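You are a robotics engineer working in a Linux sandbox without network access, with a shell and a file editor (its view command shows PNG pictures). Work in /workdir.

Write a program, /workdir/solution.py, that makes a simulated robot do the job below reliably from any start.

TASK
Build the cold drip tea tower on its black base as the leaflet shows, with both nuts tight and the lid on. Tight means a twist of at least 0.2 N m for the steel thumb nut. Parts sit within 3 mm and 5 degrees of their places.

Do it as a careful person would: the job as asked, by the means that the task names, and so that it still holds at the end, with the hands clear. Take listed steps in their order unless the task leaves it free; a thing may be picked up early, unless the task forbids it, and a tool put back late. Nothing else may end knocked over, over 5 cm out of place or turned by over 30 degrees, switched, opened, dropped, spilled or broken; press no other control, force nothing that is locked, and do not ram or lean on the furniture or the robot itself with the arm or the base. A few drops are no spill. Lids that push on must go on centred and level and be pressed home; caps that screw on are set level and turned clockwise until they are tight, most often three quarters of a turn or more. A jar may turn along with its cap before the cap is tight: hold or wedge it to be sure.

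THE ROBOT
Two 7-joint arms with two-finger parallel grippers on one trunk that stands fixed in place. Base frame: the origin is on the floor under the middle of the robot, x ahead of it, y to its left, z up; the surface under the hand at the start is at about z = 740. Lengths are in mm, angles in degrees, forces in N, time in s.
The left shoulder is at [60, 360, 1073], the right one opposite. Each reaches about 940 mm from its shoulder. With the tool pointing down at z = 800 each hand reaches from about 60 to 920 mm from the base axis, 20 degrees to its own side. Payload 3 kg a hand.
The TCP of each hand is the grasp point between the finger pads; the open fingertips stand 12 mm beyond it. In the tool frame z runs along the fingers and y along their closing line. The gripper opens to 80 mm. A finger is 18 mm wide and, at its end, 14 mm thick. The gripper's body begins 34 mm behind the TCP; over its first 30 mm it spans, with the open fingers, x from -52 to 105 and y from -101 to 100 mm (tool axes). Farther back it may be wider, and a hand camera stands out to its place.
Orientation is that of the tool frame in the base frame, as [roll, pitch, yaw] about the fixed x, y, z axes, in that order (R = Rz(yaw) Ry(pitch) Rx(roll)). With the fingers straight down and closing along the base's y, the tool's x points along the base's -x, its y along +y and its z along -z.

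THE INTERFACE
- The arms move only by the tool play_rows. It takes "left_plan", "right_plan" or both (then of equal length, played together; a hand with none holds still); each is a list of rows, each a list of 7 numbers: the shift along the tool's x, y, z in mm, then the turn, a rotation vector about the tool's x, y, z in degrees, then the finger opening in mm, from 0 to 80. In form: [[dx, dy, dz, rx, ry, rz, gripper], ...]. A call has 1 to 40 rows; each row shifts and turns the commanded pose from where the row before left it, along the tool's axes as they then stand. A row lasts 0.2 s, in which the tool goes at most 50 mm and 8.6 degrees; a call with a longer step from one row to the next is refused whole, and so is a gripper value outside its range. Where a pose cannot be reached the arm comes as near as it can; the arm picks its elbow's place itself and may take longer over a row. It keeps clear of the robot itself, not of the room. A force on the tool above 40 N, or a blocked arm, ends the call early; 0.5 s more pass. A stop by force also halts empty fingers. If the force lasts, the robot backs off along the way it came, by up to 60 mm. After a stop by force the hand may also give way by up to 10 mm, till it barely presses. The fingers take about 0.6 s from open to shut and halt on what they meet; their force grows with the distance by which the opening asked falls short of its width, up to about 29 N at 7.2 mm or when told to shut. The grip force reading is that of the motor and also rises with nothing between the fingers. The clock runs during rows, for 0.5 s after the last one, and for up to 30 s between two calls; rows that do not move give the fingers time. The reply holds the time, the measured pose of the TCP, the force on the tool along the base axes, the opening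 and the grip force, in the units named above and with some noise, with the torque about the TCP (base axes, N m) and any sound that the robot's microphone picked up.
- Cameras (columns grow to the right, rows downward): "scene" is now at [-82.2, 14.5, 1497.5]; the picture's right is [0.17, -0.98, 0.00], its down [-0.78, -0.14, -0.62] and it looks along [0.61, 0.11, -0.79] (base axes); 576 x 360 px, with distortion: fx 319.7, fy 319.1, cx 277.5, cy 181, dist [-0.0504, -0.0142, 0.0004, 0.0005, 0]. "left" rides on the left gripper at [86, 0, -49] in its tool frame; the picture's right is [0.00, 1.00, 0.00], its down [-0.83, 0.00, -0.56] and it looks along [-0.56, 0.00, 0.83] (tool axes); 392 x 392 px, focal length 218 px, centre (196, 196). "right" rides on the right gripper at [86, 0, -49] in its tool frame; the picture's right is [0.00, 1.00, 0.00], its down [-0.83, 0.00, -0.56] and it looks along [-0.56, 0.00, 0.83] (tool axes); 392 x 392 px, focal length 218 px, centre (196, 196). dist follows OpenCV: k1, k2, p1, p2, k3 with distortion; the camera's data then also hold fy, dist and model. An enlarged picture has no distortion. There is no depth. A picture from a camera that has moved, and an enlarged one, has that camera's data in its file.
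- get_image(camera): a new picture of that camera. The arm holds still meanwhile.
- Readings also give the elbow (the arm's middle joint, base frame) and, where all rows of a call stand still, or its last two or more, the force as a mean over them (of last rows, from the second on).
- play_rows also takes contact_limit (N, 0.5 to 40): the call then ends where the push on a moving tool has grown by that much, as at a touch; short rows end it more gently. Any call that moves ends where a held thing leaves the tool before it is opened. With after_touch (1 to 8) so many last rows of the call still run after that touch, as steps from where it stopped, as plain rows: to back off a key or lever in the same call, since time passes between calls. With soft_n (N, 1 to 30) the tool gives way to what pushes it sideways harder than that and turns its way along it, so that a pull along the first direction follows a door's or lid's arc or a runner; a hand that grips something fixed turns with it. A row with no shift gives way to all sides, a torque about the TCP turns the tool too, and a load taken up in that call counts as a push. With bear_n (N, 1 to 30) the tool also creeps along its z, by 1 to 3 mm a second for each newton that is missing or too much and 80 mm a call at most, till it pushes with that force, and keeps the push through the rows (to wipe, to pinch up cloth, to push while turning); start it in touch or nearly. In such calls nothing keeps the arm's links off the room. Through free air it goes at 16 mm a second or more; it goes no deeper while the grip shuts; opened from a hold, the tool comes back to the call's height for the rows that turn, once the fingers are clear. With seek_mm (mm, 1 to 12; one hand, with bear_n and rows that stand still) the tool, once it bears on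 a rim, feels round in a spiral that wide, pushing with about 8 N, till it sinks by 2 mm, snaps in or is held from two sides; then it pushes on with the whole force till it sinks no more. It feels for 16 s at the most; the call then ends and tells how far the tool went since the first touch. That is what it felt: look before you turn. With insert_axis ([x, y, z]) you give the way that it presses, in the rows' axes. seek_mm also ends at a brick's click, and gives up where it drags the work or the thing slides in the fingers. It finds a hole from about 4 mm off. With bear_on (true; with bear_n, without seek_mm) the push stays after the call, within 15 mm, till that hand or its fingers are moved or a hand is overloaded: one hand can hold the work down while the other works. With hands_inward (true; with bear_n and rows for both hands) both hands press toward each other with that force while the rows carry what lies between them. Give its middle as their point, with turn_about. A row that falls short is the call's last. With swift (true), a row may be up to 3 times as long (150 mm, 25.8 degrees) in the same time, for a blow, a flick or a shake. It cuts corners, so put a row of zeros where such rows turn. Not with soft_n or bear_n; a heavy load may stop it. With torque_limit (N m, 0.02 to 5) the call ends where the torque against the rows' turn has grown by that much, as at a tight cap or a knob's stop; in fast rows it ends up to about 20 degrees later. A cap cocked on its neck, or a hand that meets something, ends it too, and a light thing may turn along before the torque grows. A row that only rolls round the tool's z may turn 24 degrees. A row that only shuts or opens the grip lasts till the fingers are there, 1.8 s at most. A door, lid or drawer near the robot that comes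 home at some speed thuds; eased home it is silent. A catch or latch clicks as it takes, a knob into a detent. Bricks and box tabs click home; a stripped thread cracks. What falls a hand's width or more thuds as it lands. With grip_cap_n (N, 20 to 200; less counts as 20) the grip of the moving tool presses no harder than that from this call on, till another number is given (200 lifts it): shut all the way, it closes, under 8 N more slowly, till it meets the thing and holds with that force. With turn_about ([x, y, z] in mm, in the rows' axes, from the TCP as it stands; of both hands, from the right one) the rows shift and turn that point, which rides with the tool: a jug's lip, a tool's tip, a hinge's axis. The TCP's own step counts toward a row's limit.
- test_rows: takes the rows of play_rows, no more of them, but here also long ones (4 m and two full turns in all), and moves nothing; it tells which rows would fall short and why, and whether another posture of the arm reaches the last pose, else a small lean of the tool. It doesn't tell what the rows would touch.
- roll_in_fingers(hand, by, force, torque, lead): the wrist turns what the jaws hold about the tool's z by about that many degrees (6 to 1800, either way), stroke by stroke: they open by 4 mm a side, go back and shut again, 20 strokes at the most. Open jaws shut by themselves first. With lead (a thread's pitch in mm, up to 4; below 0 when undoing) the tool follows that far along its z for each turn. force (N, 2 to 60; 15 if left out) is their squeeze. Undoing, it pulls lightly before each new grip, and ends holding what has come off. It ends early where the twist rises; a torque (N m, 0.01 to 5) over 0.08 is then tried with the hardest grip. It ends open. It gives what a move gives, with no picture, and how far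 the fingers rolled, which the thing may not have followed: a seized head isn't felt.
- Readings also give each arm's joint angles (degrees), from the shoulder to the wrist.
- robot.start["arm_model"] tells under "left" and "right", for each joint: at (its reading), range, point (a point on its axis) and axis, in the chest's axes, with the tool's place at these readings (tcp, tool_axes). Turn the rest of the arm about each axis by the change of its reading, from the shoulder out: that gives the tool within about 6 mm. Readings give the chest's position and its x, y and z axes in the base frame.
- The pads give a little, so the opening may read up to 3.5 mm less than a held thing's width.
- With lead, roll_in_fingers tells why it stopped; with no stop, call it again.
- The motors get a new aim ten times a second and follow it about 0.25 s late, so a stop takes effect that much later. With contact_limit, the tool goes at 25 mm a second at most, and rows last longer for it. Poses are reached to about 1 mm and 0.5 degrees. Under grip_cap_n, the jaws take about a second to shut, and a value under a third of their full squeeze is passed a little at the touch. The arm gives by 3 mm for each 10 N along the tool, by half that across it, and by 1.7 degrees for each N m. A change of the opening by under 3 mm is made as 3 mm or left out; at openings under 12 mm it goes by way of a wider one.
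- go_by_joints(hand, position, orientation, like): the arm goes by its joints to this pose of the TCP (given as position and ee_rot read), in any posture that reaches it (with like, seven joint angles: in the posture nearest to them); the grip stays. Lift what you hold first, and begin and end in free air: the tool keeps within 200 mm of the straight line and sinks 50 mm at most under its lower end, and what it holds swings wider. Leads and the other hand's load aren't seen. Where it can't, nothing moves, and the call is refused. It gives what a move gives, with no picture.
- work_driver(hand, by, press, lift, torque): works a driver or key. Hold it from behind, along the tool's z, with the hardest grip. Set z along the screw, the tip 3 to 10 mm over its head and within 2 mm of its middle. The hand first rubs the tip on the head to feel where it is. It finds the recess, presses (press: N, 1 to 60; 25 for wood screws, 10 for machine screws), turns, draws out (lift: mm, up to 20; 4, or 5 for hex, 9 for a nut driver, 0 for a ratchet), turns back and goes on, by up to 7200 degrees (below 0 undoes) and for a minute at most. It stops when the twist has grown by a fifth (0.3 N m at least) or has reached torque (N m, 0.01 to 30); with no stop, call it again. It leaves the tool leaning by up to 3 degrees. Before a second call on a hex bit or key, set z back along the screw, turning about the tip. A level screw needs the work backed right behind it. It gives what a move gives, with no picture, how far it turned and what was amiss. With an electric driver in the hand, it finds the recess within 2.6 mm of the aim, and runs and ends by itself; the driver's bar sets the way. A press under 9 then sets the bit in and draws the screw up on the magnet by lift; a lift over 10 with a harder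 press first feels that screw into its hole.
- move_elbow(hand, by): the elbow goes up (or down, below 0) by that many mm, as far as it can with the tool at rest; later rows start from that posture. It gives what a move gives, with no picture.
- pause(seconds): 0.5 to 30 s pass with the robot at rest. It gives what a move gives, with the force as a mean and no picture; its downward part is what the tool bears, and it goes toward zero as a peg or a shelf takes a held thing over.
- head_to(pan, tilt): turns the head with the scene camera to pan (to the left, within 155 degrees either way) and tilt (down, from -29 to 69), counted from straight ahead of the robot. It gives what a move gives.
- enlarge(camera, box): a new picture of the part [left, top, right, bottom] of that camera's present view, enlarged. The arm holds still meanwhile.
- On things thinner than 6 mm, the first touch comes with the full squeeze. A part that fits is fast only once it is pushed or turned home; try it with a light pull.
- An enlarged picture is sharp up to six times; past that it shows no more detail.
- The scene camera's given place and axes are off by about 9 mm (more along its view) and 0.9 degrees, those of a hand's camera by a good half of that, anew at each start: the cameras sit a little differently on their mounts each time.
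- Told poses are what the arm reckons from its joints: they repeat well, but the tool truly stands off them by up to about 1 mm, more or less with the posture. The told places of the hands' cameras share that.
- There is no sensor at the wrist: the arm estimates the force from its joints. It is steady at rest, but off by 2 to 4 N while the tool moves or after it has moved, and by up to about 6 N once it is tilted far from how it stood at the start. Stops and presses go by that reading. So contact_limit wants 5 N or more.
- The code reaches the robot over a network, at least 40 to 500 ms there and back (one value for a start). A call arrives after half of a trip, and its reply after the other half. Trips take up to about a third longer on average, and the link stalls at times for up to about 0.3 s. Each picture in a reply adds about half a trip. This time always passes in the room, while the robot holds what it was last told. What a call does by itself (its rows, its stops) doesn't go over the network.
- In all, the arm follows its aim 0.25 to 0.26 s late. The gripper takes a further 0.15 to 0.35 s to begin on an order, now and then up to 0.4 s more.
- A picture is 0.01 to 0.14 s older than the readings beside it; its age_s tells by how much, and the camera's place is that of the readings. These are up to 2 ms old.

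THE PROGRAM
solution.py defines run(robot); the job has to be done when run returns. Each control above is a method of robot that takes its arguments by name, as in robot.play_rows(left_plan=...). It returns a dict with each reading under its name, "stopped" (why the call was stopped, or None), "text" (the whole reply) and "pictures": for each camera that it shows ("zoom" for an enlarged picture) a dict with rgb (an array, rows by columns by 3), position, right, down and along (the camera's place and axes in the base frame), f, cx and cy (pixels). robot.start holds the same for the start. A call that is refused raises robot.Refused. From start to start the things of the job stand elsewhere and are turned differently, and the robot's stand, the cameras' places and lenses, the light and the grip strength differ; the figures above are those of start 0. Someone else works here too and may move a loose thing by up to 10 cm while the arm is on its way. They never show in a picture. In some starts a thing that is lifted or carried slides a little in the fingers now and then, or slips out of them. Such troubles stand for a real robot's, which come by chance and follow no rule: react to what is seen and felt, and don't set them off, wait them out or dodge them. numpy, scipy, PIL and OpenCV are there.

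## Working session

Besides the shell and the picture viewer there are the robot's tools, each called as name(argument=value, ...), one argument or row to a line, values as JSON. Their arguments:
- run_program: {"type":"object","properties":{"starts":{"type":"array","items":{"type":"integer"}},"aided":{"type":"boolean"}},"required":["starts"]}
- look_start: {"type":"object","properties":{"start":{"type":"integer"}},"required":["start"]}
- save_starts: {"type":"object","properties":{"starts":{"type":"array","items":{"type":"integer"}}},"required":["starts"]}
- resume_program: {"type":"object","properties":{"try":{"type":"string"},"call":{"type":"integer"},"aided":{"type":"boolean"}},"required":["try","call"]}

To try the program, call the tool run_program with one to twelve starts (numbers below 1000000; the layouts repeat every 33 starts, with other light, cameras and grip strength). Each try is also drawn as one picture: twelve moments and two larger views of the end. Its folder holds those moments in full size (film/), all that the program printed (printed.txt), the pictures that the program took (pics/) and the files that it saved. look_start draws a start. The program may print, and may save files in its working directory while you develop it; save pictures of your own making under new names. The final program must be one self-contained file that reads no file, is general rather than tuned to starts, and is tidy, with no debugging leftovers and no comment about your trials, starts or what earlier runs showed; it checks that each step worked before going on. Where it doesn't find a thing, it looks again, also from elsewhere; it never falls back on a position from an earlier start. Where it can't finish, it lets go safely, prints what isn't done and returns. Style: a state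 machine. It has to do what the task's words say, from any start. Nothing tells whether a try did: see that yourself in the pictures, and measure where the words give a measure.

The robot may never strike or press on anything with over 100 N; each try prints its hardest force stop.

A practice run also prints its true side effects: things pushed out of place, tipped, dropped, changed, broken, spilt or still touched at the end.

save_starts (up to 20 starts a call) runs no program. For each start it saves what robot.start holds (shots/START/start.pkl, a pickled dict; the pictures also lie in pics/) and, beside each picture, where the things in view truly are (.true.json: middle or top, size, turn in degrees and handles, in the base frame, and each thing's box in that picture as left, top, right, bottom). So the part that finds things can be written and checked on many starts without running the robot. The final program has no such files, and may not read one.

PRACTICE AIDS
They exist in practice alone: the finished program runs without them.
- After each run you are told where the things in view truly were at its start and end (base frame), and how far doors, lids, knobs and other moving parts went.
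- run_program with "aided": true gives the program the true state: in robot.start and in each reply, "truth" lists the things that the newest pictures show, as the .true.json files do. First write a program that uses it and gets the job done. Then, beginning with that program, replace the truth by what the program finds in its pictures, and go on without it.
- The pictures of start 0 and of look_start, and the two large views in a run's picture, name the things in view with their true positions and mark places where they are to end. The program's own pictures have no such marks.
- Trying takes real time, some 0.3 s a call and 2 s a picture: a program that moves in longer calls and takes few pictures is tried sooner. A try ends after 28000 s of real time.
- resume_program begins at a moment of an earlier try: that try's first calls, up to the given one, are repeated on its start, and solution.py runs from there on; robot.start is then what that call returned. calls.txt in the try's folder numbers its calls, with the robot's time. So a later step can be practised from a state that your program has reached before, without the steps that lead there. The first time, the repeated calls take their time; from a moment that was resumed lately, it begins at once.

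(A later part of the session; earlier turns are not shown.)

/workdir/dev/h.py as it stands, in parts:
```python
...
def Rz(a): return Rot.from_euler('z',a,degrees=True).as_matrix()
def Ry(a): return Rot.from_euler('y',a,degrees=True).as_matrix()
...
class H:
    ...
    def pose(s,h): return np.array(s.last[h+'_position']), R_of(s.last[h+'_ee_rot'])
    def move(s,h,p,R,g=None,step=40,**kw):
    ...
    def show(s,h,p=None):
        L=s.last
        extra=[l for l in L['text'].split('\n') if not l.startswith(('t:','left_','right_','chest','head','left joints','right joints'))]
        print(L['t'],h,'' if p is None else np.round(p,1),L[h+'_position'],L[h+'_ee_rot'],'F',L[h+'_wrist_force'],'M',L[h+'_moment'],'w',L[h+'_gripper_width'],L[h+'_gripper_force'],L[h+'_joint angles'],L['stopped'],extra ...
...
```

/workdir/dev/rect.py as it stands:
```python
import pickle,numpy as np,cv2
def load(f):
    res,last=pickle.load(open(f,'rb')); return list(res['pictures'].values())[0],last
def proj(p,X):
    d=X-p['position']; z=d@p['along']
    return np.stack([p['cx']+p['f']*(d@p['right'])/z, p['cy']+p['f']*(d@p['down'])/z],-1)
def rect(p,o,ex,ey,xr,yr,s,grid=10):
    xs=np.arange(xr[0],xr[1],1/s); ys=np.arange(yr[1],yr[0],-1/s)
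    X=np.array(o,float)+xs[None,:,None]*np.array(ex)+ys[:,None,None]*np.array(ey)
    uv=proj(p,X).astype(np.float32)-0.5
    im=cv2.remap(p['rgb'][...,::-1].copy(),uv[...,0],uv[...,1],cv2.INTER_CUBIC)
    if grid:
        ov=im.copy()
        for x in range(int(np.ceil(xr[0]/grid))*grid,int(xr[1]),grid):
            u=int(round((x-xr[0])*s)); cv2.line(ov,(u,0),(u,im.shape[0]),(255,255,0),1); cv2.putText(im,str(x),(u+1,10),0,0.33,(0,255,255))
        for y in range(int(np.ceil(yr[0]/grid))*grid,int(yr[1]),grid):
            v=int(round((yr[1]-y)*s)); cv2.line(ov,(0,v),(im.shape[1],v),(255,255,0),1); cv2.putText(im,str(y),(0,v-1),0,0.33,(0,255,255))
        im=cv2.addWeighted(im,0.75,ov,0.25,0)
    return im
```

View /workdir/v/m.png

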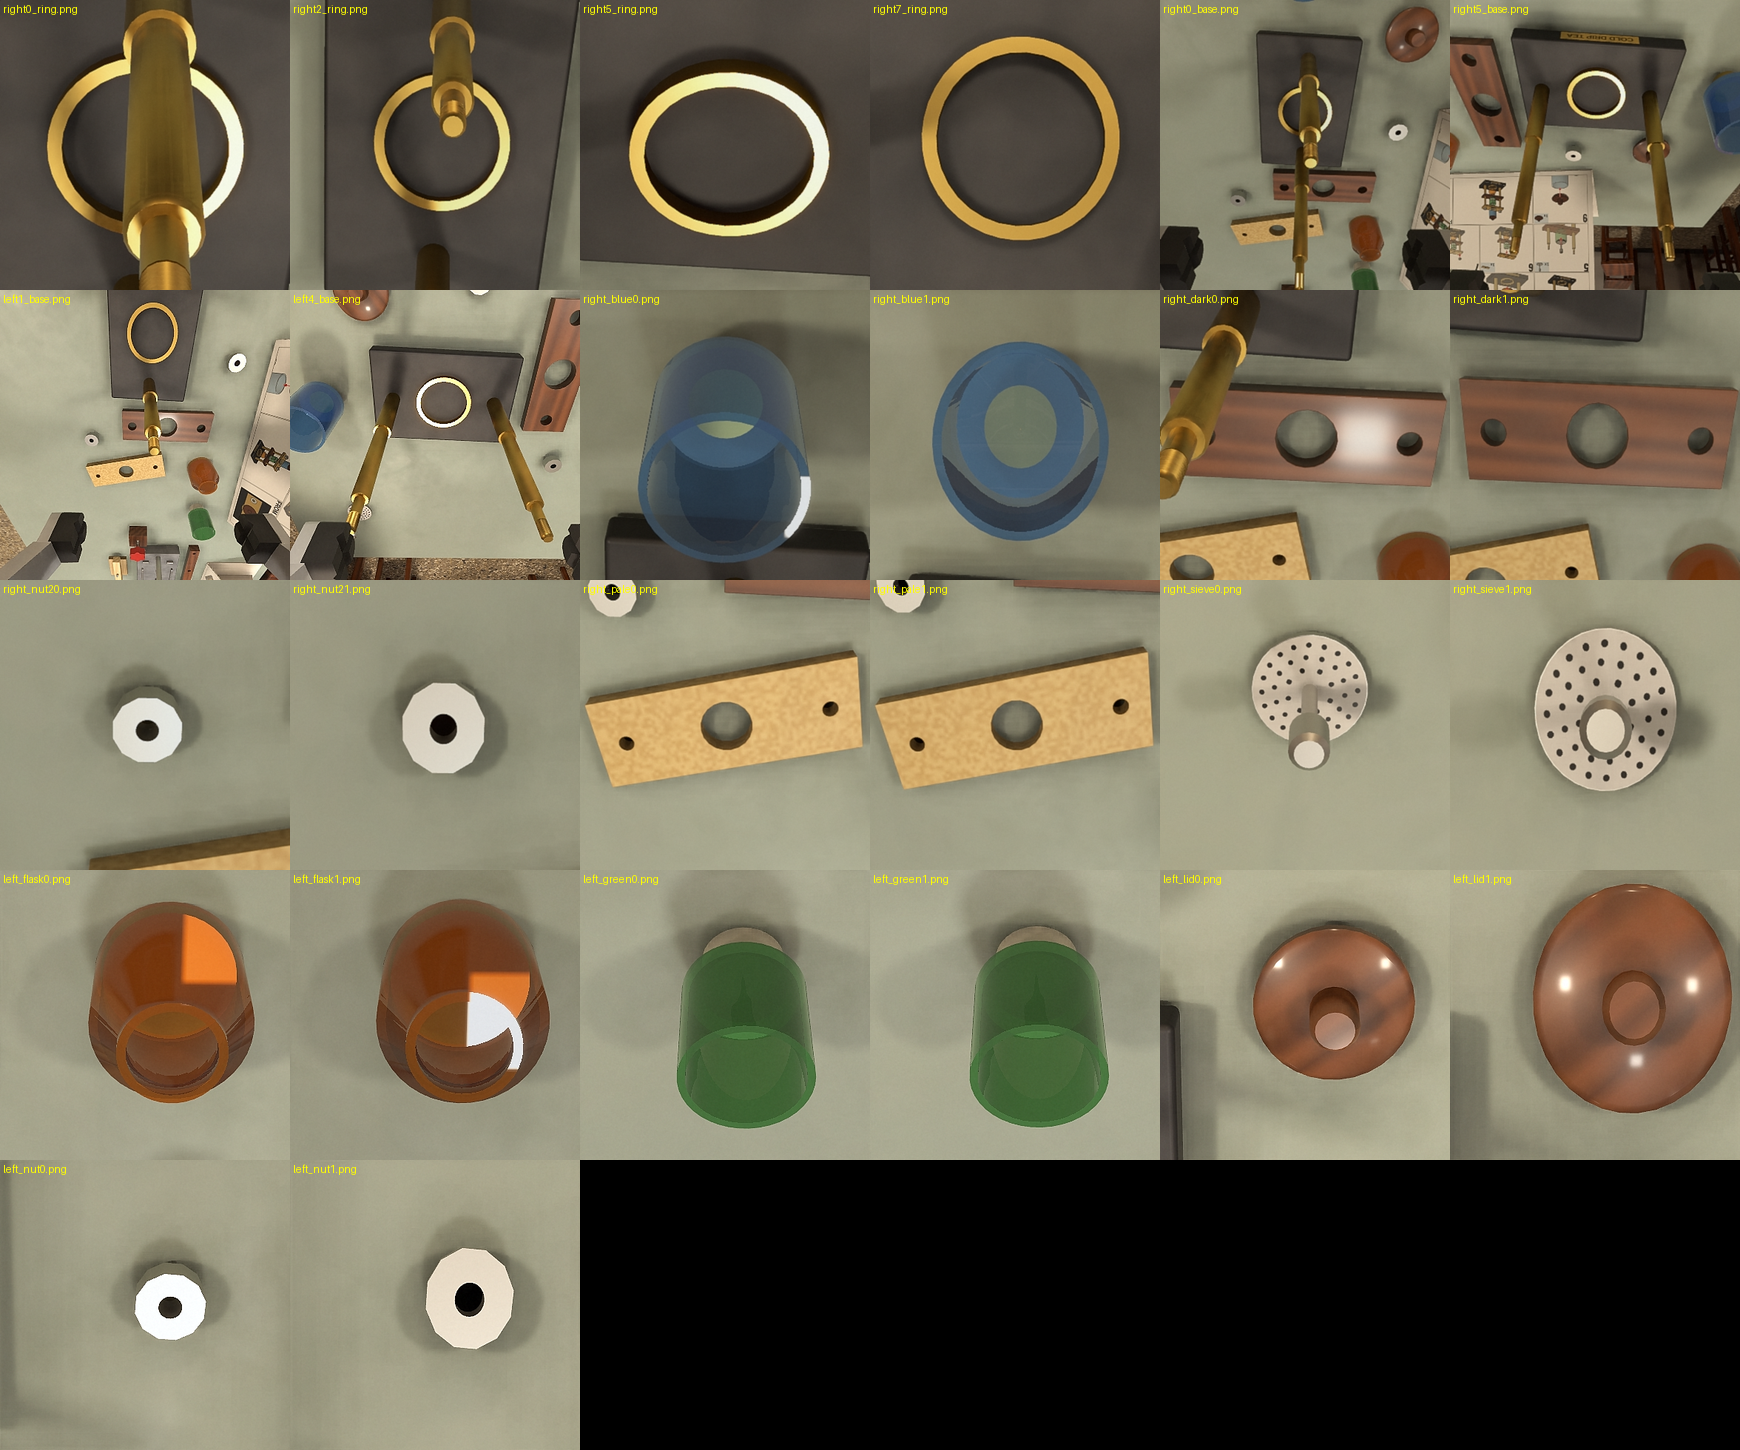

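```bash
cd /workdir; python3 -c "
import sys; sys.path.insert(0,'dev')
from rect import *
def side(name,c,xr,yr,s,g=5):
    p,l=load(f'runs/005_start0/{name}.pkl')
    p['position']=p['position']+np.array([0,0,-4.5])
    d=np.array(c,float)-p['position'][:2]; d/=np.linalg.norm(d)
    return rect(p,[c[0],c[1],740],[d[1],-d[0],0],[0,0,1],xr,yr,s,g)
ax=np.array([np.cos(np.radians(8)),np.sin(np.radians(8))]); b=np.array([459,181.])
A=[side('post1_top',b+62*ax,(-20,20),(180,240),8),side('post1_mid',b+62*ax,(-20,20),(80,140),8),side('post_foot',b+62*ax,(-20,20),(-20,40),8),side('nut_side',(432,52),(-20,20),(-20,40),8),side('lid_side',(513,-10),(-35,35),(-15,45),8)]
B=[side('blue_side',(275,245),(-35,35),(-10,95),6.5),side('green_side',(815,232),(-35,35),(-10,95),6.5),side('flask_side',(665,319),(-35,35),(-15,90),6.5),side('sieve_side',(295,127),(-35,35),(-20,85),6.5)]
A=np.hstack(A);B=np.hstack(B);w=min(A.shape[1],B.shape[1])
cv2.imwrite('v/m.png',np.vstack([A[:,:w],B[:,:w]]))
"
```

```text
(no output)
```

View /workdir/v/m.png

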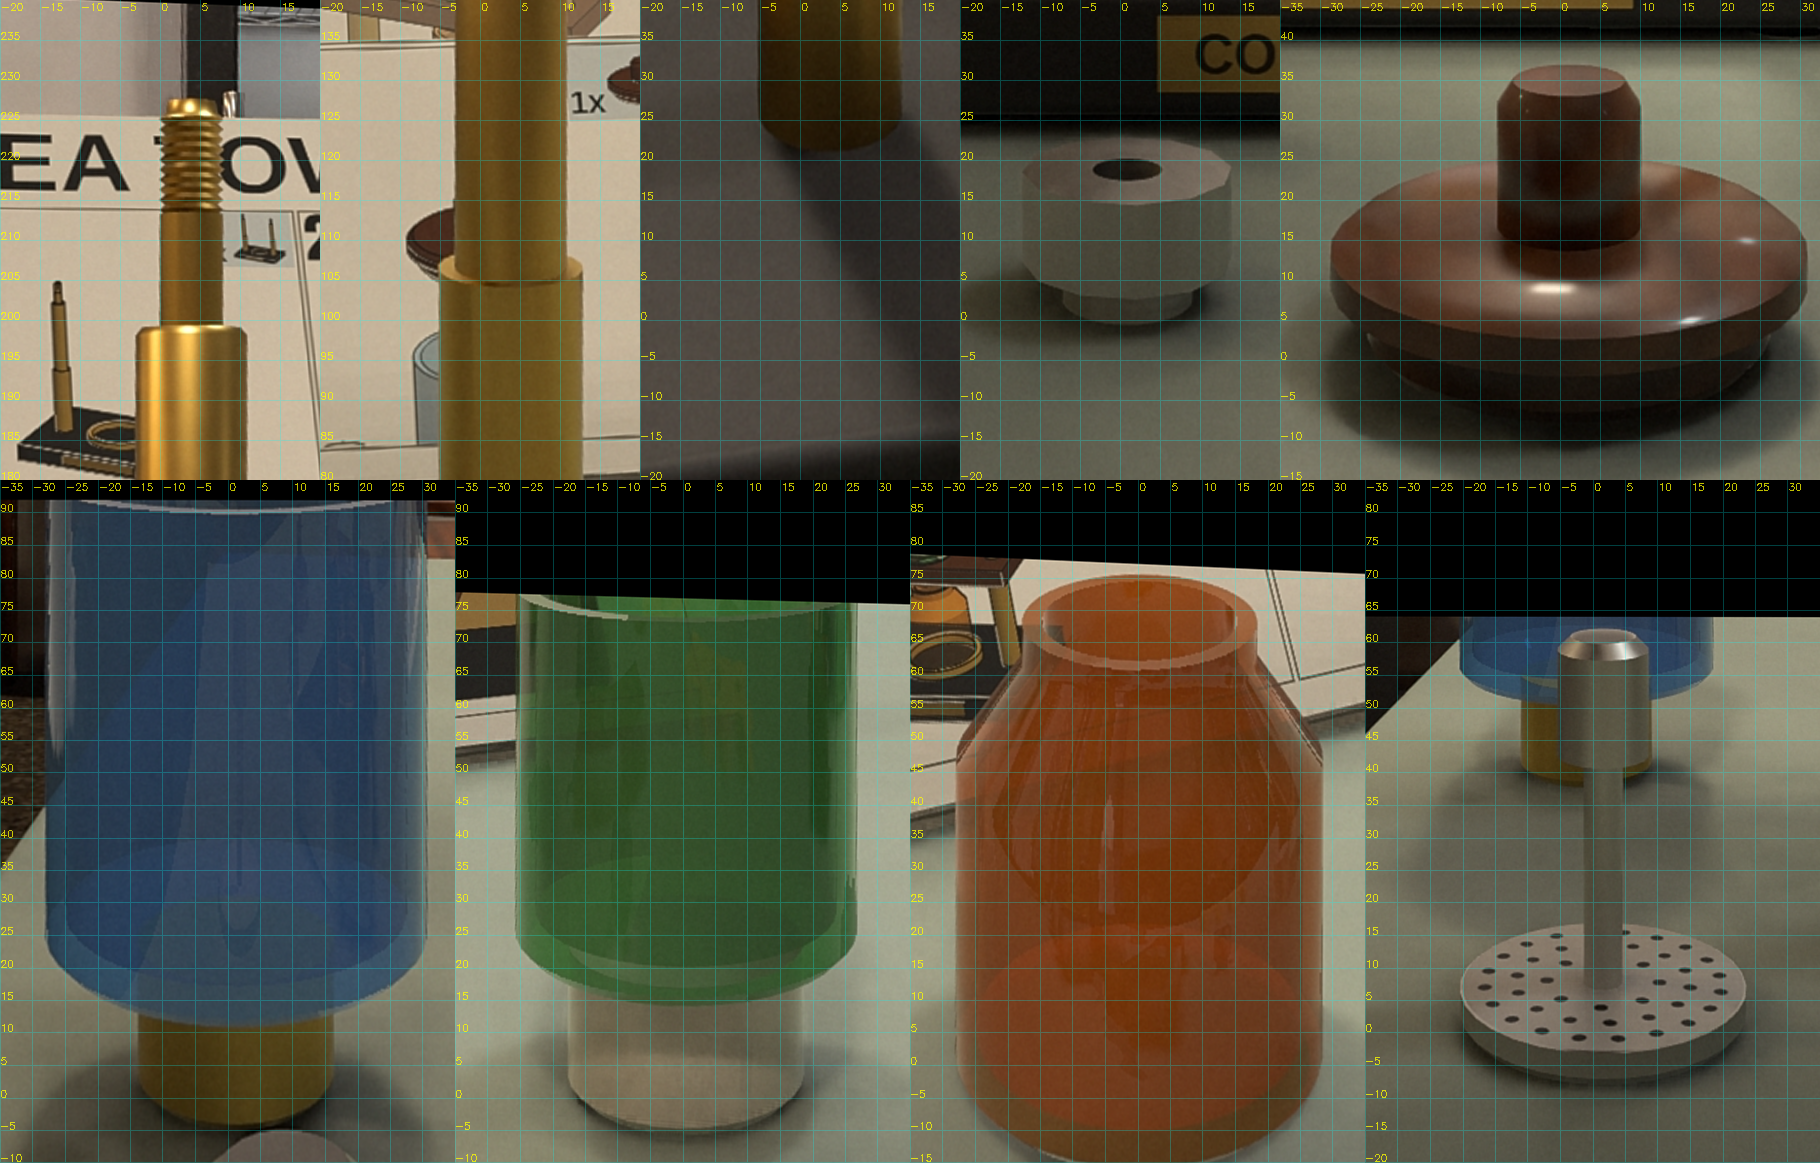

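```bash
cd /workdir; cat > dev/ba.py <<'EOF'
import pickle,numpy as np,cv2,glob,sys
from scipy.spatial.transform import Rotation as Rot
from scipy.optimize import least_squares
from scipy.ndimage import map_coordinates
CAM=np.array([86,0,-49.2]); a=np.radians(34.2)
MR=np.array([[0,1,0],[-np.cos(a),0,-np.sin(a)],[-np.sin(a),0,np.cos(a)]])
class V:
    def __init__(s,f,hand,mode):
        res,l=pickle.load(open(f,'rb')); p=list(res['pictures'].values())[0]; s.name=f; s.hand=hand
        s.img=cv2.GaussianBlur(p['rgb'].astype(np.float32),(0,0),0.7); s.rgb=p['rgb']; s.f,s.c=p['f'],np.array([p['cx'],p['cy']])
        s.q=np.array(l[hand+'_joint angles'])
        s.tp=np.array(l[hand+'_position']); s.tR=Rot.from_euler('xyz',l[hand+'_ee_rot'],degrees=True).as_matrix()
        if mode=='cam': s.p0=p['position']; s.R0=Rot.from_matrix(np.array([p['right'],p['down'],p['along']])).as_matrix()
        else: s.p0=s.tp+s.tR@CAM; s.R0=MR@s.tR.T
        s.set(np.zeros(6))
    def set(s,d):
        s.p=s.p0+s.R0.T@d[:3]; s.R=Rot.from_rotvec(np.radians(d[3:])).as_matrix()@s.R0
    def proj(s,X):
        d=(X-s.p)@s.R.T; return s.c+s.f*d[:,:2]/d[:,2:]
    def search(s,P,T,rng):
        uv=s.proj(P); t=s.proj(P+0.01*T)-uv; t/=np.linalg.norm(t,axis=1)[:,None]; n=np.c_[-t[:,1],t[:,0]]
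        k=np.arange(-rng-1,rng+1.01,0.5)
        xy=uv[:,None,None]+k[None,:,None,None]*n[:,None,None]+np.array([-1,0,1])[None,None,:,None]*t[:,None,None]-0.5
        pr=np.stack([map_coordinates(s.img[...,c],[xy[...,1],xy[...,0]],order=1,mode='nearest') for c in range(3)],-1).mean(2)
        g=np.linalg.norm(pr[:,2:]-pr[:,:-2],axis=2); kk=k[1:-1]
        pk=np.zeros_like(g); pk[:,1:-1]=(g[:,1:-1]>=g[:,2:])&(g[:,1:-1]>g[:,:-2])
        j=np.argmax(pk*np.sqrt(g)*np.exp(-0.5*(kk/rng)**2),1); i=np.arange(len(P)); j=np.clip(j,1,len(kk)-2)
        a,b,c=g[i,j-1],g[i,j],g[i,j+1]; off=kk[j]+0.25*(a-c)/np.minimum(a-2*b+c,-1e-6)
        ok=(b>5)&(pk[i,j]>0)&(uv.min(1)>rng)&(uv[:,0]<s.img.shape[1]-rng)&(uv[:,1]<s.img.shape[0]-rng)
        return uv+off[:,None]*n,n,ok
def circ(c,z,r,n=60,ph=None):
    a=np.linspace(0,2*np.pi,n,endpoint=False) if ph is None else ph
    return np.c_[c[0]+r*np.cos(a),c[1]+r*np.sin(a),np.full(len(a),z)],np.c_[-np.sin(a),np.cos(a),0*a]
def arc(v,c,z,r,near=True,half=75,n=24):
    a0=np.arctan2(v.p[1]-c[1],v.p[0]-c[0])+(0 if near else np.pi)
    return circ(c,z,r,ph=a0+np.radians(np.linspace(-half,half,n)))
def line(p,q,n=20):
    p,q=np.array(p,float),np.array(q,float); t=np.linspace(0.08,0.92,n)[:,None]
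    return p+t*(q-p),np.tile((q-p)/np.linalg.norm(q-p),(n,1))
def flank(v,c,r0,z0,r1,z1,n=12):
    d=v.p[:2]-c; D=np.linalg.norm(d); a0=np.arctan2(d[1],d[0]); rc=r0+(r1-r0)*(v.p[2]-z0)/(z1-z0)
    if abs(rc)>=D: rc=np.sign(rc)*D*0.999
    out=[]
    for s in (1,-1):
        a=a0+s*np.arccos(rc/D); u=np.array([np.cos(a),np.sin(a)])
        out.append(line([*(c+r0*u),z0],[*(c+r1*u),z1],n))
    return out
def hidden(v,P,cyls):
    h=np.zeros(len(P),bool); d=v.p-P
    for c,r,z0,z1 in cyls:
        with np.errstate(all='ignore'):
            t0=(z0-P[:,2])/d[:,2]; t1=(z1-P[:,2])/d[:,2]
        lo=np.clip(np.minimum(t0,t1),0,1); hi=np.clip(np.maximum(t0,t1),0,1)
        t=np.clip(((c-P[:,:2])*d[:,:2]).sum(1)/(d[:,:2]**2).sum(1),lo,hi)
        h|=(hi>lo)&(np.linalg.norm(P[:,:2]+t[:,None]*d[:,:2]-c,axis=1)<r-0.3)
    return h
def solve(views,model,par,free,ranges,draw=None,prior={}):
    names=list(free)
    def unpack(x):
        P=dict(par); P.update(zip(names,x)); return P
    def setv(P):
        for v in views: v.set(np.array([P.get(f'{v.hand}{i}',0) for i in range(6)]))
    for rng in ranges:
        setv(par); obs=[]
        for v in views:
            cs,occ=model(v,par); X=np.vstack([c[0] for c in cs]); T=np.vstack([c[1] for c in cs])
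            r=max(2,int(round(rng*v.f/np.median((X-v.p)@v.R[2]))))
            e,n,ok=v.search(X,T,r); ok&=~hidden(v,X,occ); obs.append((e,n,ok,np.median((X-v.p)@v.R[2])/v.f))
        def res(x,split=False):
            P=unpack(x); setv(P); o=[]
            for v,(e,n,ok,sc) in zip(views,obs):
                X=np.vstack([c[0] for c in model(v,P)[0]])
                o.append((((v.proj(X)-e)*n).sum(1)*sc)[ok])
            if split: return o
            return np.concatenate(o+[np.array([(P[k]-m)/s for k,(m,s) in prior.items()])])
        r=least_squares(res,[par.get(k,0) for k in names],loss='cauchy',f_scale=max(0.25,rng/5),max_nfev=8,diff_step=None)
        par=unpack(r.x)
    o=res(r.x,True)
    print('median |res| mm',np.median(np.abs(np.concatenate(o))).round(3),[round(float(np.median(np.abs(x))),2) for x in o if len(x)])
    print({k:round(float(par[k]),2) for k in names})
    if draw:
        ims=[]
        for v,(e,n,ok,sc) in zip(views,obs):
            im=cv2.resize(v.rgb[...,::-1],None,fx=1.5,fy=1.5); X=np.vstack([c[0] for c in model(v,par)[0]])
            for u,k in zip(v.proj(X),ok):
                if k: cv2.circle(im,(int((u[0]*1.5-.5)*8),int((u[1]*1.5-.5)*8)),8,(255,0,255),-1,cv2.LINE_AA,3)
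            ims.append(cv2.resize(im,(588,588)))
        ims=ims[:6]
        while len(ims)%3: ims.append(ims[0]*0)
        cv2.imwrite(draw,np.vstack([np.hstack(ims[i:i+3]) for i in range(0,len(ims),3)]))
    return par
def base_model(v,P):
    c=np.array([P['x'],P['y']]); a=np.radians(P['yaw']); u=np.array([np.cos(a),np.sin(a)])
    cs=[circ(c,P['zr'],P['ro']),circ(c,P['zr'],P['ri'])]; occ=[]
    for s in (1,-1):
        k=c+s*P['d']*u
        occ+=[(k,9,760,842),(k,7,842,936),(k,4,936,963)]
        if 'ring' not in v.name:
            cs+=flank(v,k,P['r1'],770,P['r1'],P['z1'])+flank(v,k,P['r2'],P['z1'],P['r2'],P['z2'])+flank(v,k,P['r3'],P['z2'],P['r3'],950,5)
            cs+=[circ(k,P['z1'],P['r1'],16),circ(k,P['z2'],P['r2'],16),arc(v,k,P['z3'],P['r4'],False,60,8),arc(v,k,P['z0'],P['r1'],True,60,8)]
    return cs,occ
BASE=dict(x=550,y=49,yaw=-3,zr=766,ro=35,ri=30,d=65,r1=9,r2=7,r3=4,z1=842,z2=936,z3=964,r4=3,z0=760)
if __name__=='__main__':
  for mode in ('cam','tool'):
    for hand in ('right','left'):
        views=[V(f,hand,mode) for f in sorted(glob.glob(f'runs/007_start1/{hand}[0-9]*.pkl'))]
        cal=[f'{hand}{i}' for i in range(6)]
        print(mode,hand)
        par=solve([v for v in views if 'ring' in v.name],base_model,dict(BASE),cal+['x','y'],[8,8,5,3],prior={k:(0,10) for k in cal})
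        par=solve(views,base_model,par,cal+list(BASE),[3,2,1,1],draw=f'v/ba_{hand}.png')
        pickle.dump(par,open(f'v/par_{mode}_{hand}.pkl','wb'))
EOF
time python3 dev/ba.py
```

```text
cam right
median |res| mm 0.452 [0.71, 0.27, 0.23, 0.29, 0.21, 2.03, 0.42, 0.42, 1.36, 1.5, 0.1, 0.77, 0.89, 0.52]
{'right0': -0.13, 'right1': 2.7, 'right2': -9.75, 'right3': 0.07, 'right4': -0.25, 'right5': 1.2, 'x': 549.63, 'y': 48.89}
median |res| mm 0.275 [0.3, 0.25, 0.24, 0.14, 0.27, 0.11, 0.27, 0.15, 0.37, 0.32, 0.25, 0.23, 0.22, 0.12, 0.22, 0.21, 0.23, 0.15, 0.42, 0.31, 0.31, 0.32, 0.49, 0.65, 0.4, 0.52, 0.33, 0.38]
{'right0': -0.34, 'right1': 2.39, 'right2': -3.72, 'right3': 0.14, 'right4': -0.25, 'right5': 1.04, 'x': 549.79, 'y': 49.01, 'yaw': -2.67, 'zr': 771.83, 'ro': 34.06, 'ri': 28.76, 'd': 64.03, 'r1': 8.83, 'r2': 6.79, 'r3': 3.85, 'z1': 843.64, 'z2': 935.92, 'z3': 963.53, 'r4': 2.78, 'z0': 765.03}
cam left
median |res| mm 0.33 [1.14, 0.16, 0.35, 0.26, 0.31, 1.66, 0.3, 0.14, 1.6, 1.79, 0.11, 0.8, 1.49, 0.11]
{'left0': -9.75, 'left1': 3.78, 'left2': -3.55, 'left3': -0.31, 'left4': -0.02, 'left5': 0.43, 'x': 550.58, 'y': 47.16}
median |res| mm 0.2 [0.12, 0.08, 0.2, 0.2, 0.46, 0.73, 0.31, 0.35, 0.37, 0.38, 0.21, 0.19, 0.13, 0.07, 0.11, 0.06, 0.16, 0.14, 0.17, 0.18, 0.18, 0.11, 0.22, 0.15, 0.36, 0.2, 0.23, 0.15]
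{'left0': -9.8, 'left1': 3.44, 'left2': 1.42, 'left3': -0.26, 'left4': -0.02, 'left5': 0.27, 'x': 550.55, 'y': 47.17, 'yaw': -2.75, 'zr': 772.18, 'ro': 33.99, 'ri': 28.95, 'd': 63.95, 'r1': 8.87, 'r2': 6.83, 'r3': 3.8, 'z1': 844.89, 'z2': 936.76, 'z3': 965.04, 'r4': 2.87, 'z0': 765.32}
tool right
median |res| mm 0.447 [0.71, 0.31, 0.27, 0.16, 0.16, 2.06, 0.45, 0.51, 0.96, 1.62, 0.19, 0.85, 0.83, 0.46]
{'right0': 1.3, 'right1': 1.47, 'right2': -9.34, 'right3': 0.26, 'right4': -0.11, 'right5': 1.39, 'x': 550.15, 'y': 48.97}
median |res| mm 0.307 [0.35, 0.41, 0.39, 0.25, 0.33, 0.21, 0.21, 0.11, 0.35, 0.38, 0.16, 0.17, 0.28, 0.18, 0.27, 0.21, 0.2, 0.13, 0.53, 0.64, 0.45, 0.51, 0.52, 0.63, 0.58, 0.74, 0.29, 0.3]
{'right0': 0.53, 'right1': 1.71, 'right2': -4.13, 'right3': 0.27, 'right4': -0.15, 'right5': 1.19, 'x': 550.27, 'y': 48.97, 'yaw': -2.6, 'zr': 771.14, 'ro': 34.12, 'ri': 28.83, 'd': 64.17, 'r1': 8.86, 'r2': 6.86, 'r3': 3.9, 'z1': 843.0, 'z2': 935.17, 'z3': 2962.41, 'r4': 6.0, 'z0': 764.41}
tool left
median |res| mm 0.296 [1.04, 0.1, 0.36, 0.16, 0.09, 1.63, 0.38, 0.15, 0.86, 1.2, 0.14, 1.17, 1.26, 0.06]
{'left0': -9.99, 'left1': 3.82, 'left2': -3.39, 'left3': -0.32, 'left4': -0.1, 'left5': 0.5, 'x': 549.96, 'y': 48.39}
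median |res| mm 0.164 [0.23, 0.28, 0.08, 0.05, 0.29, 0.34, 0.53, 0.57, 0.13, 0.08, 0.22, 0.19, 0.14, 0.12, 0.14, 0.12, 0.12, 0.04, 0.15, 0.07, 0.14, 0.1, 0.24, 0.22, 0.3, 0.34, 0.18, 0.15]
{'left0': -9.38, 'left1': 3.82, 'left2': 0.11, 'left3': -0.25, 'left4': 0.02, 'left5': 0.27, 'x': 549.97, 'y': 48.47, 'yaw': -2.85, 'zr': 771.25, 'ro': 34.17, 'ri': 29.1, 'd': 64.25, 'r1': 8.88, 'r2': 6.89, 'r3': 3.88, 'z1': 844.39, 'z2': 936.52, 'z3': 964.97, 'r4': 3.1, 'z0': 764.38}
real	0m34.485s
user	0m45.919s
sys	0m0.354s
```

```bash
cd /workdir; cat > dev/ba2.py <<'EOF'
from ba import *
import ba
st=pickle.load(open('shots/1/start.pkl','rb'))
def fk(hand,q):
    m=st['arm_model'][hand]; R=np.eye(3); t=np.zeros(3); J=[]
    for i in range(7):
        ax=np.array(m['axis'][i]); p=np.array(m['point'][i])+[0,0,1073.1]
        J.append((R@ax,R@p+t))
        Q=Rot.from_rotvec(ax*np.radians(q[i]-m['at'][i])).as_matrix()
        t=R@(p-Q@p)+t; R=R@Q
    return R@(np.array(m['tcp'])+[0,0,1073.1])+t,R@np.array(m['tool_axes']).T,J
for hand in ('right','left'):
    fs=sorted(glob.glob(f'runs/007_start1/{hand}[0-9]*_ring.pkl'),key=lambda f:int(f.split(hand)[1].split('_')[0]))
    for f in fs:
        a=V(f,hand,'cam'); b=V(f,hand,'tool'); p,R,J=fk(hand,a.q)
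        print(f[15:],'cam-tool',np.round(a.p0-b.p0,1),np.round(np.degrees(Rot.from_matrix(a.R0.T@b.R0).as_rotvec()),2),'fk-tool',np.round(p-a.tp,1),np.round(np.degrees(Rot.from_matrix(R@a.tR.T).as_rotvec()),2),a.q)
class W(V):
    def __init__(s,f,hand):
        b=V(f,hand,'tool'); V.__init__(s,f,hand,'cam')
        s.pc,s.Rc,s.pt,s.Rt=s.p0,s.R0,b.p0,b.R0; s.J=fk(hand,s.q)[2]
    def set(s,d):
        if hasattr(s,'pc'):
            P=W.P; w=Rot.from_matrix(s.Rc.T@s.Rt).as_rotvec()*P['lr']; p=s.pt+P['lt']*(s.pc-s.pt)
            for i,(ax,o) in enumerate(s.J):
                e=np.radians(P.get(f'j{i}',0)); w=w+ax*e; p=p+np.cross(ax,s.pt-o)*e
            s.p0=p; s.R0=s.Rt@Rot.from_rotvec(w).as_matrix().T
        V.set(s,d)
class PD(dict): pass
for hand in ('right','left'):
    par=pickle.load(open(f'v/par_cam_{hand}.pkl','rb')); par.update(lt=1,lr=1); W.P=par
    views=[W(f,hand) for f in sorted(glob.glob(f'runs/007_start1/{hand}[0-9]*.pkl'))]
    def model(v,P):
        W.P=P; v.set(np.array([P.get(f'{v.hand}{i}',0) for i in range(6)])); return base_model(v,P)
    cal=[f'{hand}{i}' for i in range(6)]
    p1=solve(views,model,par,cal+list(BASE)+['lt','lr'],[2,1,1])
    js=[f'j{i}' for i in range(6)]
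    p2=solve(views,model,p1,cal+list(BASE)+['lt','lr']+js,[2,1,1],prior={k:(0,0.5) for k in js})
    pickle.dump(p2,open(f'v/par_best_{hand}.pkl','wb'))
EOF
PYTHONPATH=dev python3 dev/ba2.py
```

```text
Traceback (most recent call last):
  File "/workdir/dev/ba2.py", line 1, in <module>
    from ba import *
  File "/workdir/dev/ba.py", line 1, in <module>
    import pickle,numpy as np,cv2,glob,sys
ModuleNotFoundError: No module named 'cv2'
```

```bash
cd /workdir; echo $PYTHONPATH; python3 dev/ba2.py
```

```text
/right0_ring.pkl cam-tool [-0.7  0.8  0.1] [-0.09 -0.04  0.1 ] fk-tool [-0.9  0.5  0.1] [0.02 0.02 0.02] [ 25.7  11.   18.7 112.8  -3.9  56.9  46.6]
/right1_ring.pkl cam-tool [-0.6  0.7  0.1] [-0.16  0.01  0.06] fk-tool [ 0.1 -0.1 -0.4] [-0.07  0.04 -0.02] [24.3 30.7 14.7 83.7 -8.2 66.5 40.1]
/right2_ring.pkl cam-tool [-0.4  0.5  0.1] [-0.14 -0.05  0.09] fk-tool [-0.  -0.5 -0. ] [-0.1  -0.01  0.02] [26.1  6.2 18.7 92.1 -2.3 82.3 44.8]
/right3_ring.pkl cam-tool [-0.5  0.5  0.1] [-0.07  0.    0.09] fk-tool [ 0.  -0.4 -0.6] [-0.03  0.05 -0.02] [ 22.2  19.1  19.7 101.9  -7.4  60.2  -0.4]
/right4_ring.pkl cam-tool [-0.2  1.  -0.1] [-0.06 -0.01  0.1 ] fk-tool [-0.3  0.4  0.1] [ 0.09 -0.01  0.1 ] [ 13.   12.9  23.8 110.9  -5.8  57.3 -50.7]
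/right5_ring.pkl cam-tool [-0.4  0.8  0.2] [-0.14  0.01  0.08] fk-tool [ 0.2 -0.2  0.2] [-0.04 -0.04  0.04] [  1.9   3.1  24.5 126.5  31.1  43.4 -85.2]
/right6_ring.pkl cam-tool [-0.6  0.4  0.1] [-0.17  0.02  0.06] fk-tool [-0.2 -0.3 -0.1] [-0.09 -0.    0.01] [ 15.6  19.9  27.1 102.  -10.1  60.6 -88.7]
/right7_ring.pkl cam-tool [-0.6  0.7 -0.2] [-0.11  0.02  0.05] fk-tool [ 0.1 -0.6 -0.4] [-0.04  0.06 -0.07] [ 36.4  37.2  16.9  70.4 -22.7  90.3 -35.5]
/right8_ring.pkl cam-tool [-0.2  0.8  0.1] [-0.14 -0.02  0.08] fk-tool [-0.2  0.3  0.3] [ 0.04  0.   -0.03] [ 37.3   1.2  11.6 129.  -24.1  38.8  66.4]
/right9_ring.pkl cam-tool [-0.5  0.5 -0. ] [-0.12  0.    0.08] fk-tool [ 0.3 -0.6 -0.1] [-0.05 -0.02  0.01] [ 32.8  18.3   7.8 101.8  -3.   60.2  86.7]
/right10_ring.pkl cam-tool [-0.3  0.7  0.2] [-0.1   0.06  0.02] fk-tool [-0.3  0.8  0.5] [ 0.09  0.06 -0.04] [ 77.4  23.6 -42.8 101.4  17.9  62.  118.6]
/right11_ring.pkl cam-tool [-0.5  0.6 -0.1] [-0.15  0.03  0.04] fk-tool [-0.  -0.4  0. ] [-0.05  0.03 -0.08] [ 83.6  39.3 -61.1  69.1  33.6  89.4 118.8]
/right12_ring.pkl cam-tool [-0.3  0.5  0.1] [-0.15  0.01  0.05] fk-tool [-0.2  0.7  0.6] [ 0.03 -0.03  0.09] [105.4  36.9 -64.6 101.7   9.2  61.1  86.5]
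/right13_ring.pkl cam-tool [-0.6  0.9  0. ] [-0.08 -0.03  0.05] fk-tool [ 0.6 -0.4 -0. ] [ 0.02 -0.06 -0.06] [ 80.6  24.8 -46.6 101.5  19.9  62.2  27.2]
/left0_ring.pkl cam-tool [ 0.8 -0.7  0.7] [-0.15  0.03  0.11] fk-tool [-0.3 -0.8  0.6] [-0.05 -0.02 -0.04] [9.30e+00 2.00e-01 2.65e+01 1.26e+02 1.00e-01 5.38e+01 3.57e+01]
/left1_ring.pkl cam-tool [ 0.6 -0.3  0.8] [-0.07  0.04  0.02] fk-tool [-0.2  0.1  0.4] [ 0.06  0.05 -0.04] [ 9.2 21.4 22.2 98.9 -8.8 61.5 34.3]
/left2_ring.pkl cam-tool [ 0.7 -0.5  0.5] [-0.1  -0.    0.08] fk-tool [ 0.  0. -0.] [ 0.05  0.01 -0.02] [  9.3  -6.3  25.1 106.4   2.4  79.3  33.8]
/left3_ring.pkl cam-tool [ 0.7 -0.5  0.6] [-0.11 -0.03  0.09] fk-tool [0.3 0.5 0.5] [ 0.03 -0.09  0.01] [  9.5   9.2  23.9 115.5  -4.6  56.3  -9.3]
/left4_ring.pkl cam-tool [ 0.7 -1.1  0.6] [-0.15 -0.01  0.04] fk-tool [ 0. -0. -0.] [ 0.    0.01 -0.02] [  3.3   3.9  24.  122.   -1.5  54.5 -62.1]
/left5_ring.pkl cam-tool [ 0.3 -0.8  0.4] [-0.17 -0.05  0.12] fk-tool [ 0.2  0.6 -0.2] [-0.01 -0.    0.07] [ -2.6  -2.6  18.1 131.8  33.8  48.8 -96.8]
/left6_ring.pkl cam-tool [ 0.7 -0.6  0.5] [-0.12  0.02  0.03] fk-tool [ 0.2 -0.2  0.5] [ 0.04 -0.04 -0.08] [  7.9   9.4  25.4 115.4  -4.8  56.3 -99.1]
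/left7_ring.pkl cam-tool [ 0.6 -0.8  0.4] [-0.16  0.05  0.05] fk-tool [-0.5 -0.6 -0.4] [ 0.02  0.05 -0.08] [ 24.1  22.8  20.9  93.6 -22.5  80.5 -39. ]
/left8_ring.pkl cam-tool [ 0.9 -0.7  0.6] [-0.16  0.03  0.08] fk-tool [-0.2 -0.7  0.5] [-0.05 -0.01 -0.08] [ 19.4 -11.1  21.2 143.5 -16.6  32.4  53.7]
/left9_ring.pkl cam-tool [ 0.8 -1.   0.3] [-0.06  0.    0.07] fk-tool [-0.1 -0.4  0.4] [ 0.02 -0.05  0.04] [ 15.1   8.7  18.  115.7  -3.5  55.9  80. ]
/left10_ring.pkl cam-tool [ 0.5 -0.6  0.6] [-0.15  0.    0.05] fk-tool [-0.3  0.2 -0.3] [ 0.01  0.01 -0.01] [ 59.    9.6 -27.6 115.5   5.4  56.2 118.8]
/left11_ring.pkl cam-tool [ 0.5 -1.   0.5] [-0.06  0.05  0.03] fk-tool [-0.7 -0.6 -0.3] [ 0.09  0.04 -0.07] [ 84.8  18.6 -54.2  91.   15.4  78.4 118.9]
/left12_ring.pkl cam-tool [ 0.7 -0.5  0.7] [-0.15 -0.03  0.01] fk-tool [0.3 0.8 0.1] [ 0.02 -0.02  0.02] [ 95.3  11.3 -52.8 119.5 -19.9  54.2  99.8]
/left13_ring.pkl cam-tool [ 0.5 -0.6  0.4] [-0.14  0.04  0.01] fk-tool [-0.3 -0.1 -0.2] [ 0.01  0.09 -0.06] [ 74.2  11.8 -43.7 115.1   9.5  57.   25.7]
median |res| mm 0.237 [0.24, 0.19, 0.16, 0.16, 0.24, 0.1, 0.4, 0.32, 0.47, 0.52, 0.22, 0.19, 0.2, 0.08, 0.14, 0.12, 0.18, 0.1, 0.42, 0.28, 0.26, 0.14, 0.3, 0.44, 0.4, 0.54, 0.24, 0.18]
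{'right0': -0.22, 'right1': 2.57, 'right2': -3.62, 'right3': 0.06, 'right4': -0.2, 'right5': 0.94, 'x': 550.12, 'y': 48.12, 'yaw': -2.75, 'zr': 771.06, 'ro': 34.09, 'ri': 28.81, 'd': 64.0, 'r1': 8.81, 'r2': 6.79, 'r3': 3.87, 'z1': 843.16, 'z2': 935.76, 'z3': 963.17, 'r4': 2.98, 'z0': 764.27, 'lt': -0.01, 'lr': 1.43}
median |res| mm 0.134 [0.21, 0.13, 0.16, 0.17, 0.22, 0.08, 0.12, 0.11, 0.19, 0.1, 0.11, 0.12, 0.15, 0.06, 0.15, 0.1, 0.16, 0.09, 0.16, 0.07, 0.16, 0.11, 0.15, 0.13, 0.19, 0.1, 0.13, 0.1]
{'right0': -0.33, 'right1': 3.12, 'right2': -3.13, 'right3': -0.09, 'right4': -0.23, 'right5': 0.86, 'x': 549.94, 'y': 49.2, 'yaw': -2.68, 'zr': 770.97, 'ro': 34.1, 'ri': 28.84, 'd': 63.94, 'r1': 8.82, 'r2': 6.8, 'r3': 3.88, 'z1': 843.45, 'z2': 936.19, 'z3': 963.55, 'r4': 3.17, 'z0': 764.22, 'lt': 0.34, 'lr': 0.85, 'j0': -0.01, 'j1': -0.08, 'j2': 0.13, 'j3': 0.0, 'j4': -0.18, 'j5': 0.0}
median |res| mm 0.139 [0.21, 0.21, 0.1, 0.07, 0.36, 0.43, 0.46, 0.51, 0.18, 0.1, 0.17, 0.14, 0.12, 0.11, 0.09, 0.07, 0.13, 0.04, 0.12, 0.04, 0.12, 0.07, 0.13, 0.08, 0.3, 0.27, 0.16, 0.11]
{'left0': -9.49, 'left1': 3.73, 'left2': 0.47, 'left3': -0.25, 'left4': 0.02, 'left5': 0.26, 'x': 550.17, 'y': 48.05, 'yaw': -2.84, 'zr': 771.63, 'ro': 34.11, 'ri': 29.06, 'd': 64.15, 'r1': 8.88, 'r2': 6.88, 'r3': 3.88, 'z1': 844.64, 'z2': 936.66, 'z3': 965.03, 'r4': 3.04, 'z0': 764.77, 'lt': 0.34, 'lr': 0.31}
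median |res| mm 0.096 [0.11, 0.05, 0.08, 0.07, 0.12, 0.12, 0.09, 0.05, 0.14, 0.09, 0.09, 0.06, 0.12, 0.04, 0.1, 0.07, 0.11, 0.09, 0.16, 0.13, 0.1, 0.05, 0.1, 0.1, 0.2, 0.08, 0.12, 0.07]
{'left0': -9.53, 'left1': 3.86, 'left2': 0.24, 'left3': -0.23, 'left4': -0.02, 'left5': 0.34, 'x': 550.68, 'y': 48.59, 'yaw': -2.68, 'zr': 772.16, 'ro': 34.05, 'ri': 29.01, 'd': 64.09, 'r1': 8.9, 'r2': 6.9, 'r3': 3.93, 'z1': 845.01, 'z2': 936.68, 'z3': 965.18, 'r4': 2.97, 'z0': 765.21, 'lt': 0.46, 'lr': 0.64, 'j0': 0.02, 'j1': 0.11, 'j2': -0.08, 'j3': -0.09, 'j4': -0.05, 'j5': 0.06}
```

```bash
cd /workdir; cat > dev/ba3.py <<'EOF'
from ba import *
def shelf(v,P):
    c=np.array([P['x'],P['y']]); a=np.radians(P['yaw']); u=np.array([np.cos(a),np.sin(a)]); w=np.array([-u[1],u[0]]); z=P['z']
    cs=[circ(c,z,P['rc']),circ(c+P['d']*u,z,P['rh'],30),circ(c-P['d']*u,z,P['rh'],30)]
    K=[[*(c+s*P['L']*u+t*P['W']*w),z] for s,t in ((1,1),(-1,1),(-1,-1),(1,-1))]
    return cs+[line(K[i],K[(i+1)%4]) for i in range(4)],[]
def glass(v,P):
    c=np.array([P['x'],P['y']])
    return [circ(c,P['z'],P['r']),circ(c,P['z'],P['ri']),arc(v,c,P['z0'],P['r'],True,60)]+flank(v,c,P['r'],P['z0'],P['r'],P['z']),[]
def flask(v,P):
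    c=np.array([P['x'],P['y']])
    return [circ(c,P['z'],P['r']),circ(c,P['z'],P['ri']),arc(v,c,740,P['R'],True,60)]+flank(v,c,P['R'],740,P['R'],784),[]
def nut(v,P):
    c=np.array([P['x'],P['y']]); a=np.radians(P['yaw']+30*np.arange(13)); K=np.c_[c[0]+P['r']*np.cos(a),c[1]+P['r']*np.sin(a),0*a+P['z']]
    return [circ(c,P['z'],P['ri'])]+[line(K[i],K[i+1],6) for i in range(12)],[]
cal={}
for h in ('left','right'):
    p=pickle.load(open(f'v/par_cam_{h}.pkl','rb')); cal.update({k:v for k,v in p.items() if k.startswith(h)})
def go(h,n,model,P,free,rs=[3,2,1,0.7]):
    print(n); views=[V(f,h,'cam') for f in sorted(glob.glob(f'runs/007_start1/{h}_{n}[01].pkl'))]
    P=dict(P,**cal); P=solve(views,model,P,['x','y']+(['yaw'] if 'yaw' in P else []),[4,3]); solve(views,model,P,free,rs,draw=f'v/ba_{n}.png')
go('right','dark',shelf,dict(x=693,y=81,yaw=89,z=754,rc=19,rh=7.5,d=64,L=82,W=29),['x','y','yaw','z','rc','rh','d','W'])
go('right','pale',shelf,dict(x=798,y=1,yaw=102,z=754,rc=16,rh=4.7,d=64,L=82,W=29),['x','y','yaw','z','rc','rh','d','W'])
go('right','blue',glass,dict(x=393,y=46,z=832,r=29,ri=26,z0=760),['x','y','z','r','ri','z0'])
go('left','green',glass,dict(x=926,y=177,z=816,r=26,ri=23,z0=760),['x','y','r','ri','z0'])
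go('left','flask',flask,dict(x=794,y=163,z=806,r=18,ri=15,R=28),['x','y','r','ri','R'])
go('left','nut',nut,dict(x=585,y=180,z=756,r=13,ri=4.2,yaw=160),['x','y','r','ri','yaw'])
go('right','nut2',nut,dict(x=721,y=-62,z=756,r=13,ri=4.2,yaw=-105),['x','y','r','ri','yaw'])
EOF
python3 dev/ba3.py
```

```text
dark
median |res| mm 0.331 [0.41, 0.29]
{'x': 693.3, 'y': 80.99, 'yaw': 88.69}
median |res| mm 0.207 [0.22, 0.2]
{'x': 692.85, 'y': 80.95, 'yaw': 88.66, 'z': 755.32, 'rc': 19.11, 'rh': 7.9, 'd': 63.5, 'W': 28.63}
pale
median |res| mm 0.137 [0.14, 0.14]
{'x': 798.07, 'y': 1.24, 'yaw': 101.87}
median |res| mm 0.089 [0.09, 0.09]
{'x': 798.48, 'y': 1.25, 'yaw': 101.87, 'z': 752.96, 'rc': 15.99, 'rh': 4.75, 'd': 64.09, 'W': 28.94}
blue
median |res| mm 0.295 [0.5, 0.19]
{'x': 393.39, 'y': 45.98}
median |res| mm 0.074 [0.08, 0.07]
{'x': 393.67, 'y': 46.04, 'z': 830.21, 'r': 29.13, 'ri': 26.05, 'z0': 762.05}
green
median |res| mm 0.253 [0.26, 0.24]
{'x': 927.74, 'y': 174.53}
median |res| mm 0.033 [0.03, 0.03]
{'x': 927.5, 'y': 174.55, 'r': 26.05, 'ri': 26.02, 'z0': 763.98}
flask
median |res| mm 0.149 [0.19, 0.11]
{'x': 795.4, 'y': 160.12}
median |res| mm 0.076 [0.11, 0.05]
{'x': 795.29, 'y': 160.13, 'r': 18.03, 'ri': 14.96, 'R': 27.85}
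nut
median |res| mm 0.105 [0.11, 0.1]
{'x': 585.87, 'y': 177.39, 'yaw': 160.24}
median |res| mm 0.081 [0.1, 0.07]
{'x': 585.87, 'y': 177.39, 'r': 13.1, 'ri': 4.31, 'yaw': 160.36}
nut2
median |res| mm 0.214 [0.23, 0.2]
{'x': 721.39, 'y': -62.22, 'yaw': -104.83}
median |res| mm 0.161 [0.35, 0.12]
{'x': 721.29, 'y': -62.17, 'r': 13.09, 'ri': 4.22, 'yaw': -104.79}
```

```bash
cd /workdir; cat > dev/e4.py <<'EOF'
def run(robot):
    h=H(robot)
    h.move('left',[330,520,1150.],D)
    cp,cR=h.pose('right')
    def rows(p,R,n,**kw):
        nonlocal cp,cR
        rv=Rot.from_matrix(cR.T@R).as_rotvec(); out=[]; Rc=cR
        for i in range(n):
            out.append([float(x) for x in (*(Rc.T@((p-cp)/n)),*np.degrees(rv/n),80)]); Rc=Rc@Rot.from_rotvec(rv/n).as_matrix()
        h.last=robot.play_rows(right_plan=out,**kw); cp,cR=p.copy(),R
    def err(tag,p,R):
        mp,mR=h.pose('right'); e=mp-p; w=Rot.from_matrix(mR@R.T).as_rotvec()
        print(tag,h.last['t'],np.round(e,1),np.round(np.degrees(w),2),h.last['right_wrist_force'],h.last['stopped']); return e,w
    for P,yaw in (([600,-200,1000],30),([450,-250,1000],-40),([700,-250,950],100)):
        p=np.array(P,float); R=Rz(yaw)@D
        rows(p,R,20); e,w=err('arrive',p,R)
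        for i in range(4):
            rows(cp-e,Rot.from_rotvec(-w).as_matrix()@cR,2); e,w=err(' fix',p,R)
        for i in range(4):
            p=p-[0,0,8]; rows(cp-[0,0,8],cR,2,contact_limit=6); e,w=err(' down',p,R)
        for i in range(5):
            p=p-[0,0,4]; rows(cp-[0,0,4]-e,Rot.from_rotvec(-0.7*w).as_matrix()@cR,2,contact_limit=6); e,w=err(' down+fix',p,R)
        for i in range(3):
            p=p-[0,0,0]; rows(cp-e*0.7,cR,1); e,w=err(' fix pos',p,R)
        p=p-[0,0,60]; rows(cp-[0,0,60],cR,12,contact_limit=6); e,w=err(' long down',p,R)
    h.show('right')
    h.last=robot.move_elbow(hand='right',by=100); h.show('right'); print(h.last['right_elbow'])
    h.move('right',[600,-250,1050],Rz(-100)@D); print(h.last['right_elbow'])
    h.last=robot.move_elbow(hand='right',by=100); h.show('right'); print(h.last['right_elbow'])
    h.move('right',[600,-300,1050],Rz(-130)@D); print(h.last['right_elbow'])
    h.move('right',[600,-300,1050],Rz(0)@D); print(h.last['right_elbow'])
    h.last=robot.move_elbow(hand='right',by=100); h.show('right'); print(h.last['right_elbow'])
    h.move('right',[600,-360,1050],Rz(100)@D)
    h.move('right',[600,-360,1050],Rz(180)@D)
    R=Ry(-45)@Rz(180)@D
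    h.move('right',[850,-360,880],R)
    for x in (900,930,945,955,960,965,970):
        h.move('right',[x,-360,803],R); print(h.last['right_elbow'])
    h.move('right',[955,-360,830],R)
    h.move('right',[850,-360,900],R)
    h.move('right',[600,-360,1050],Rz(170)@D)
    h.last=robot.go_by_joints(hand='right',position=[600,-300,1050],orientation=[180,0,180],like=[6,0,0,110,0,70,6]); h.show('right')
    print(h.last['text'])
EOF
cat dev/h.py dev/e4.py > solution.py
```

```text
(no output)
```

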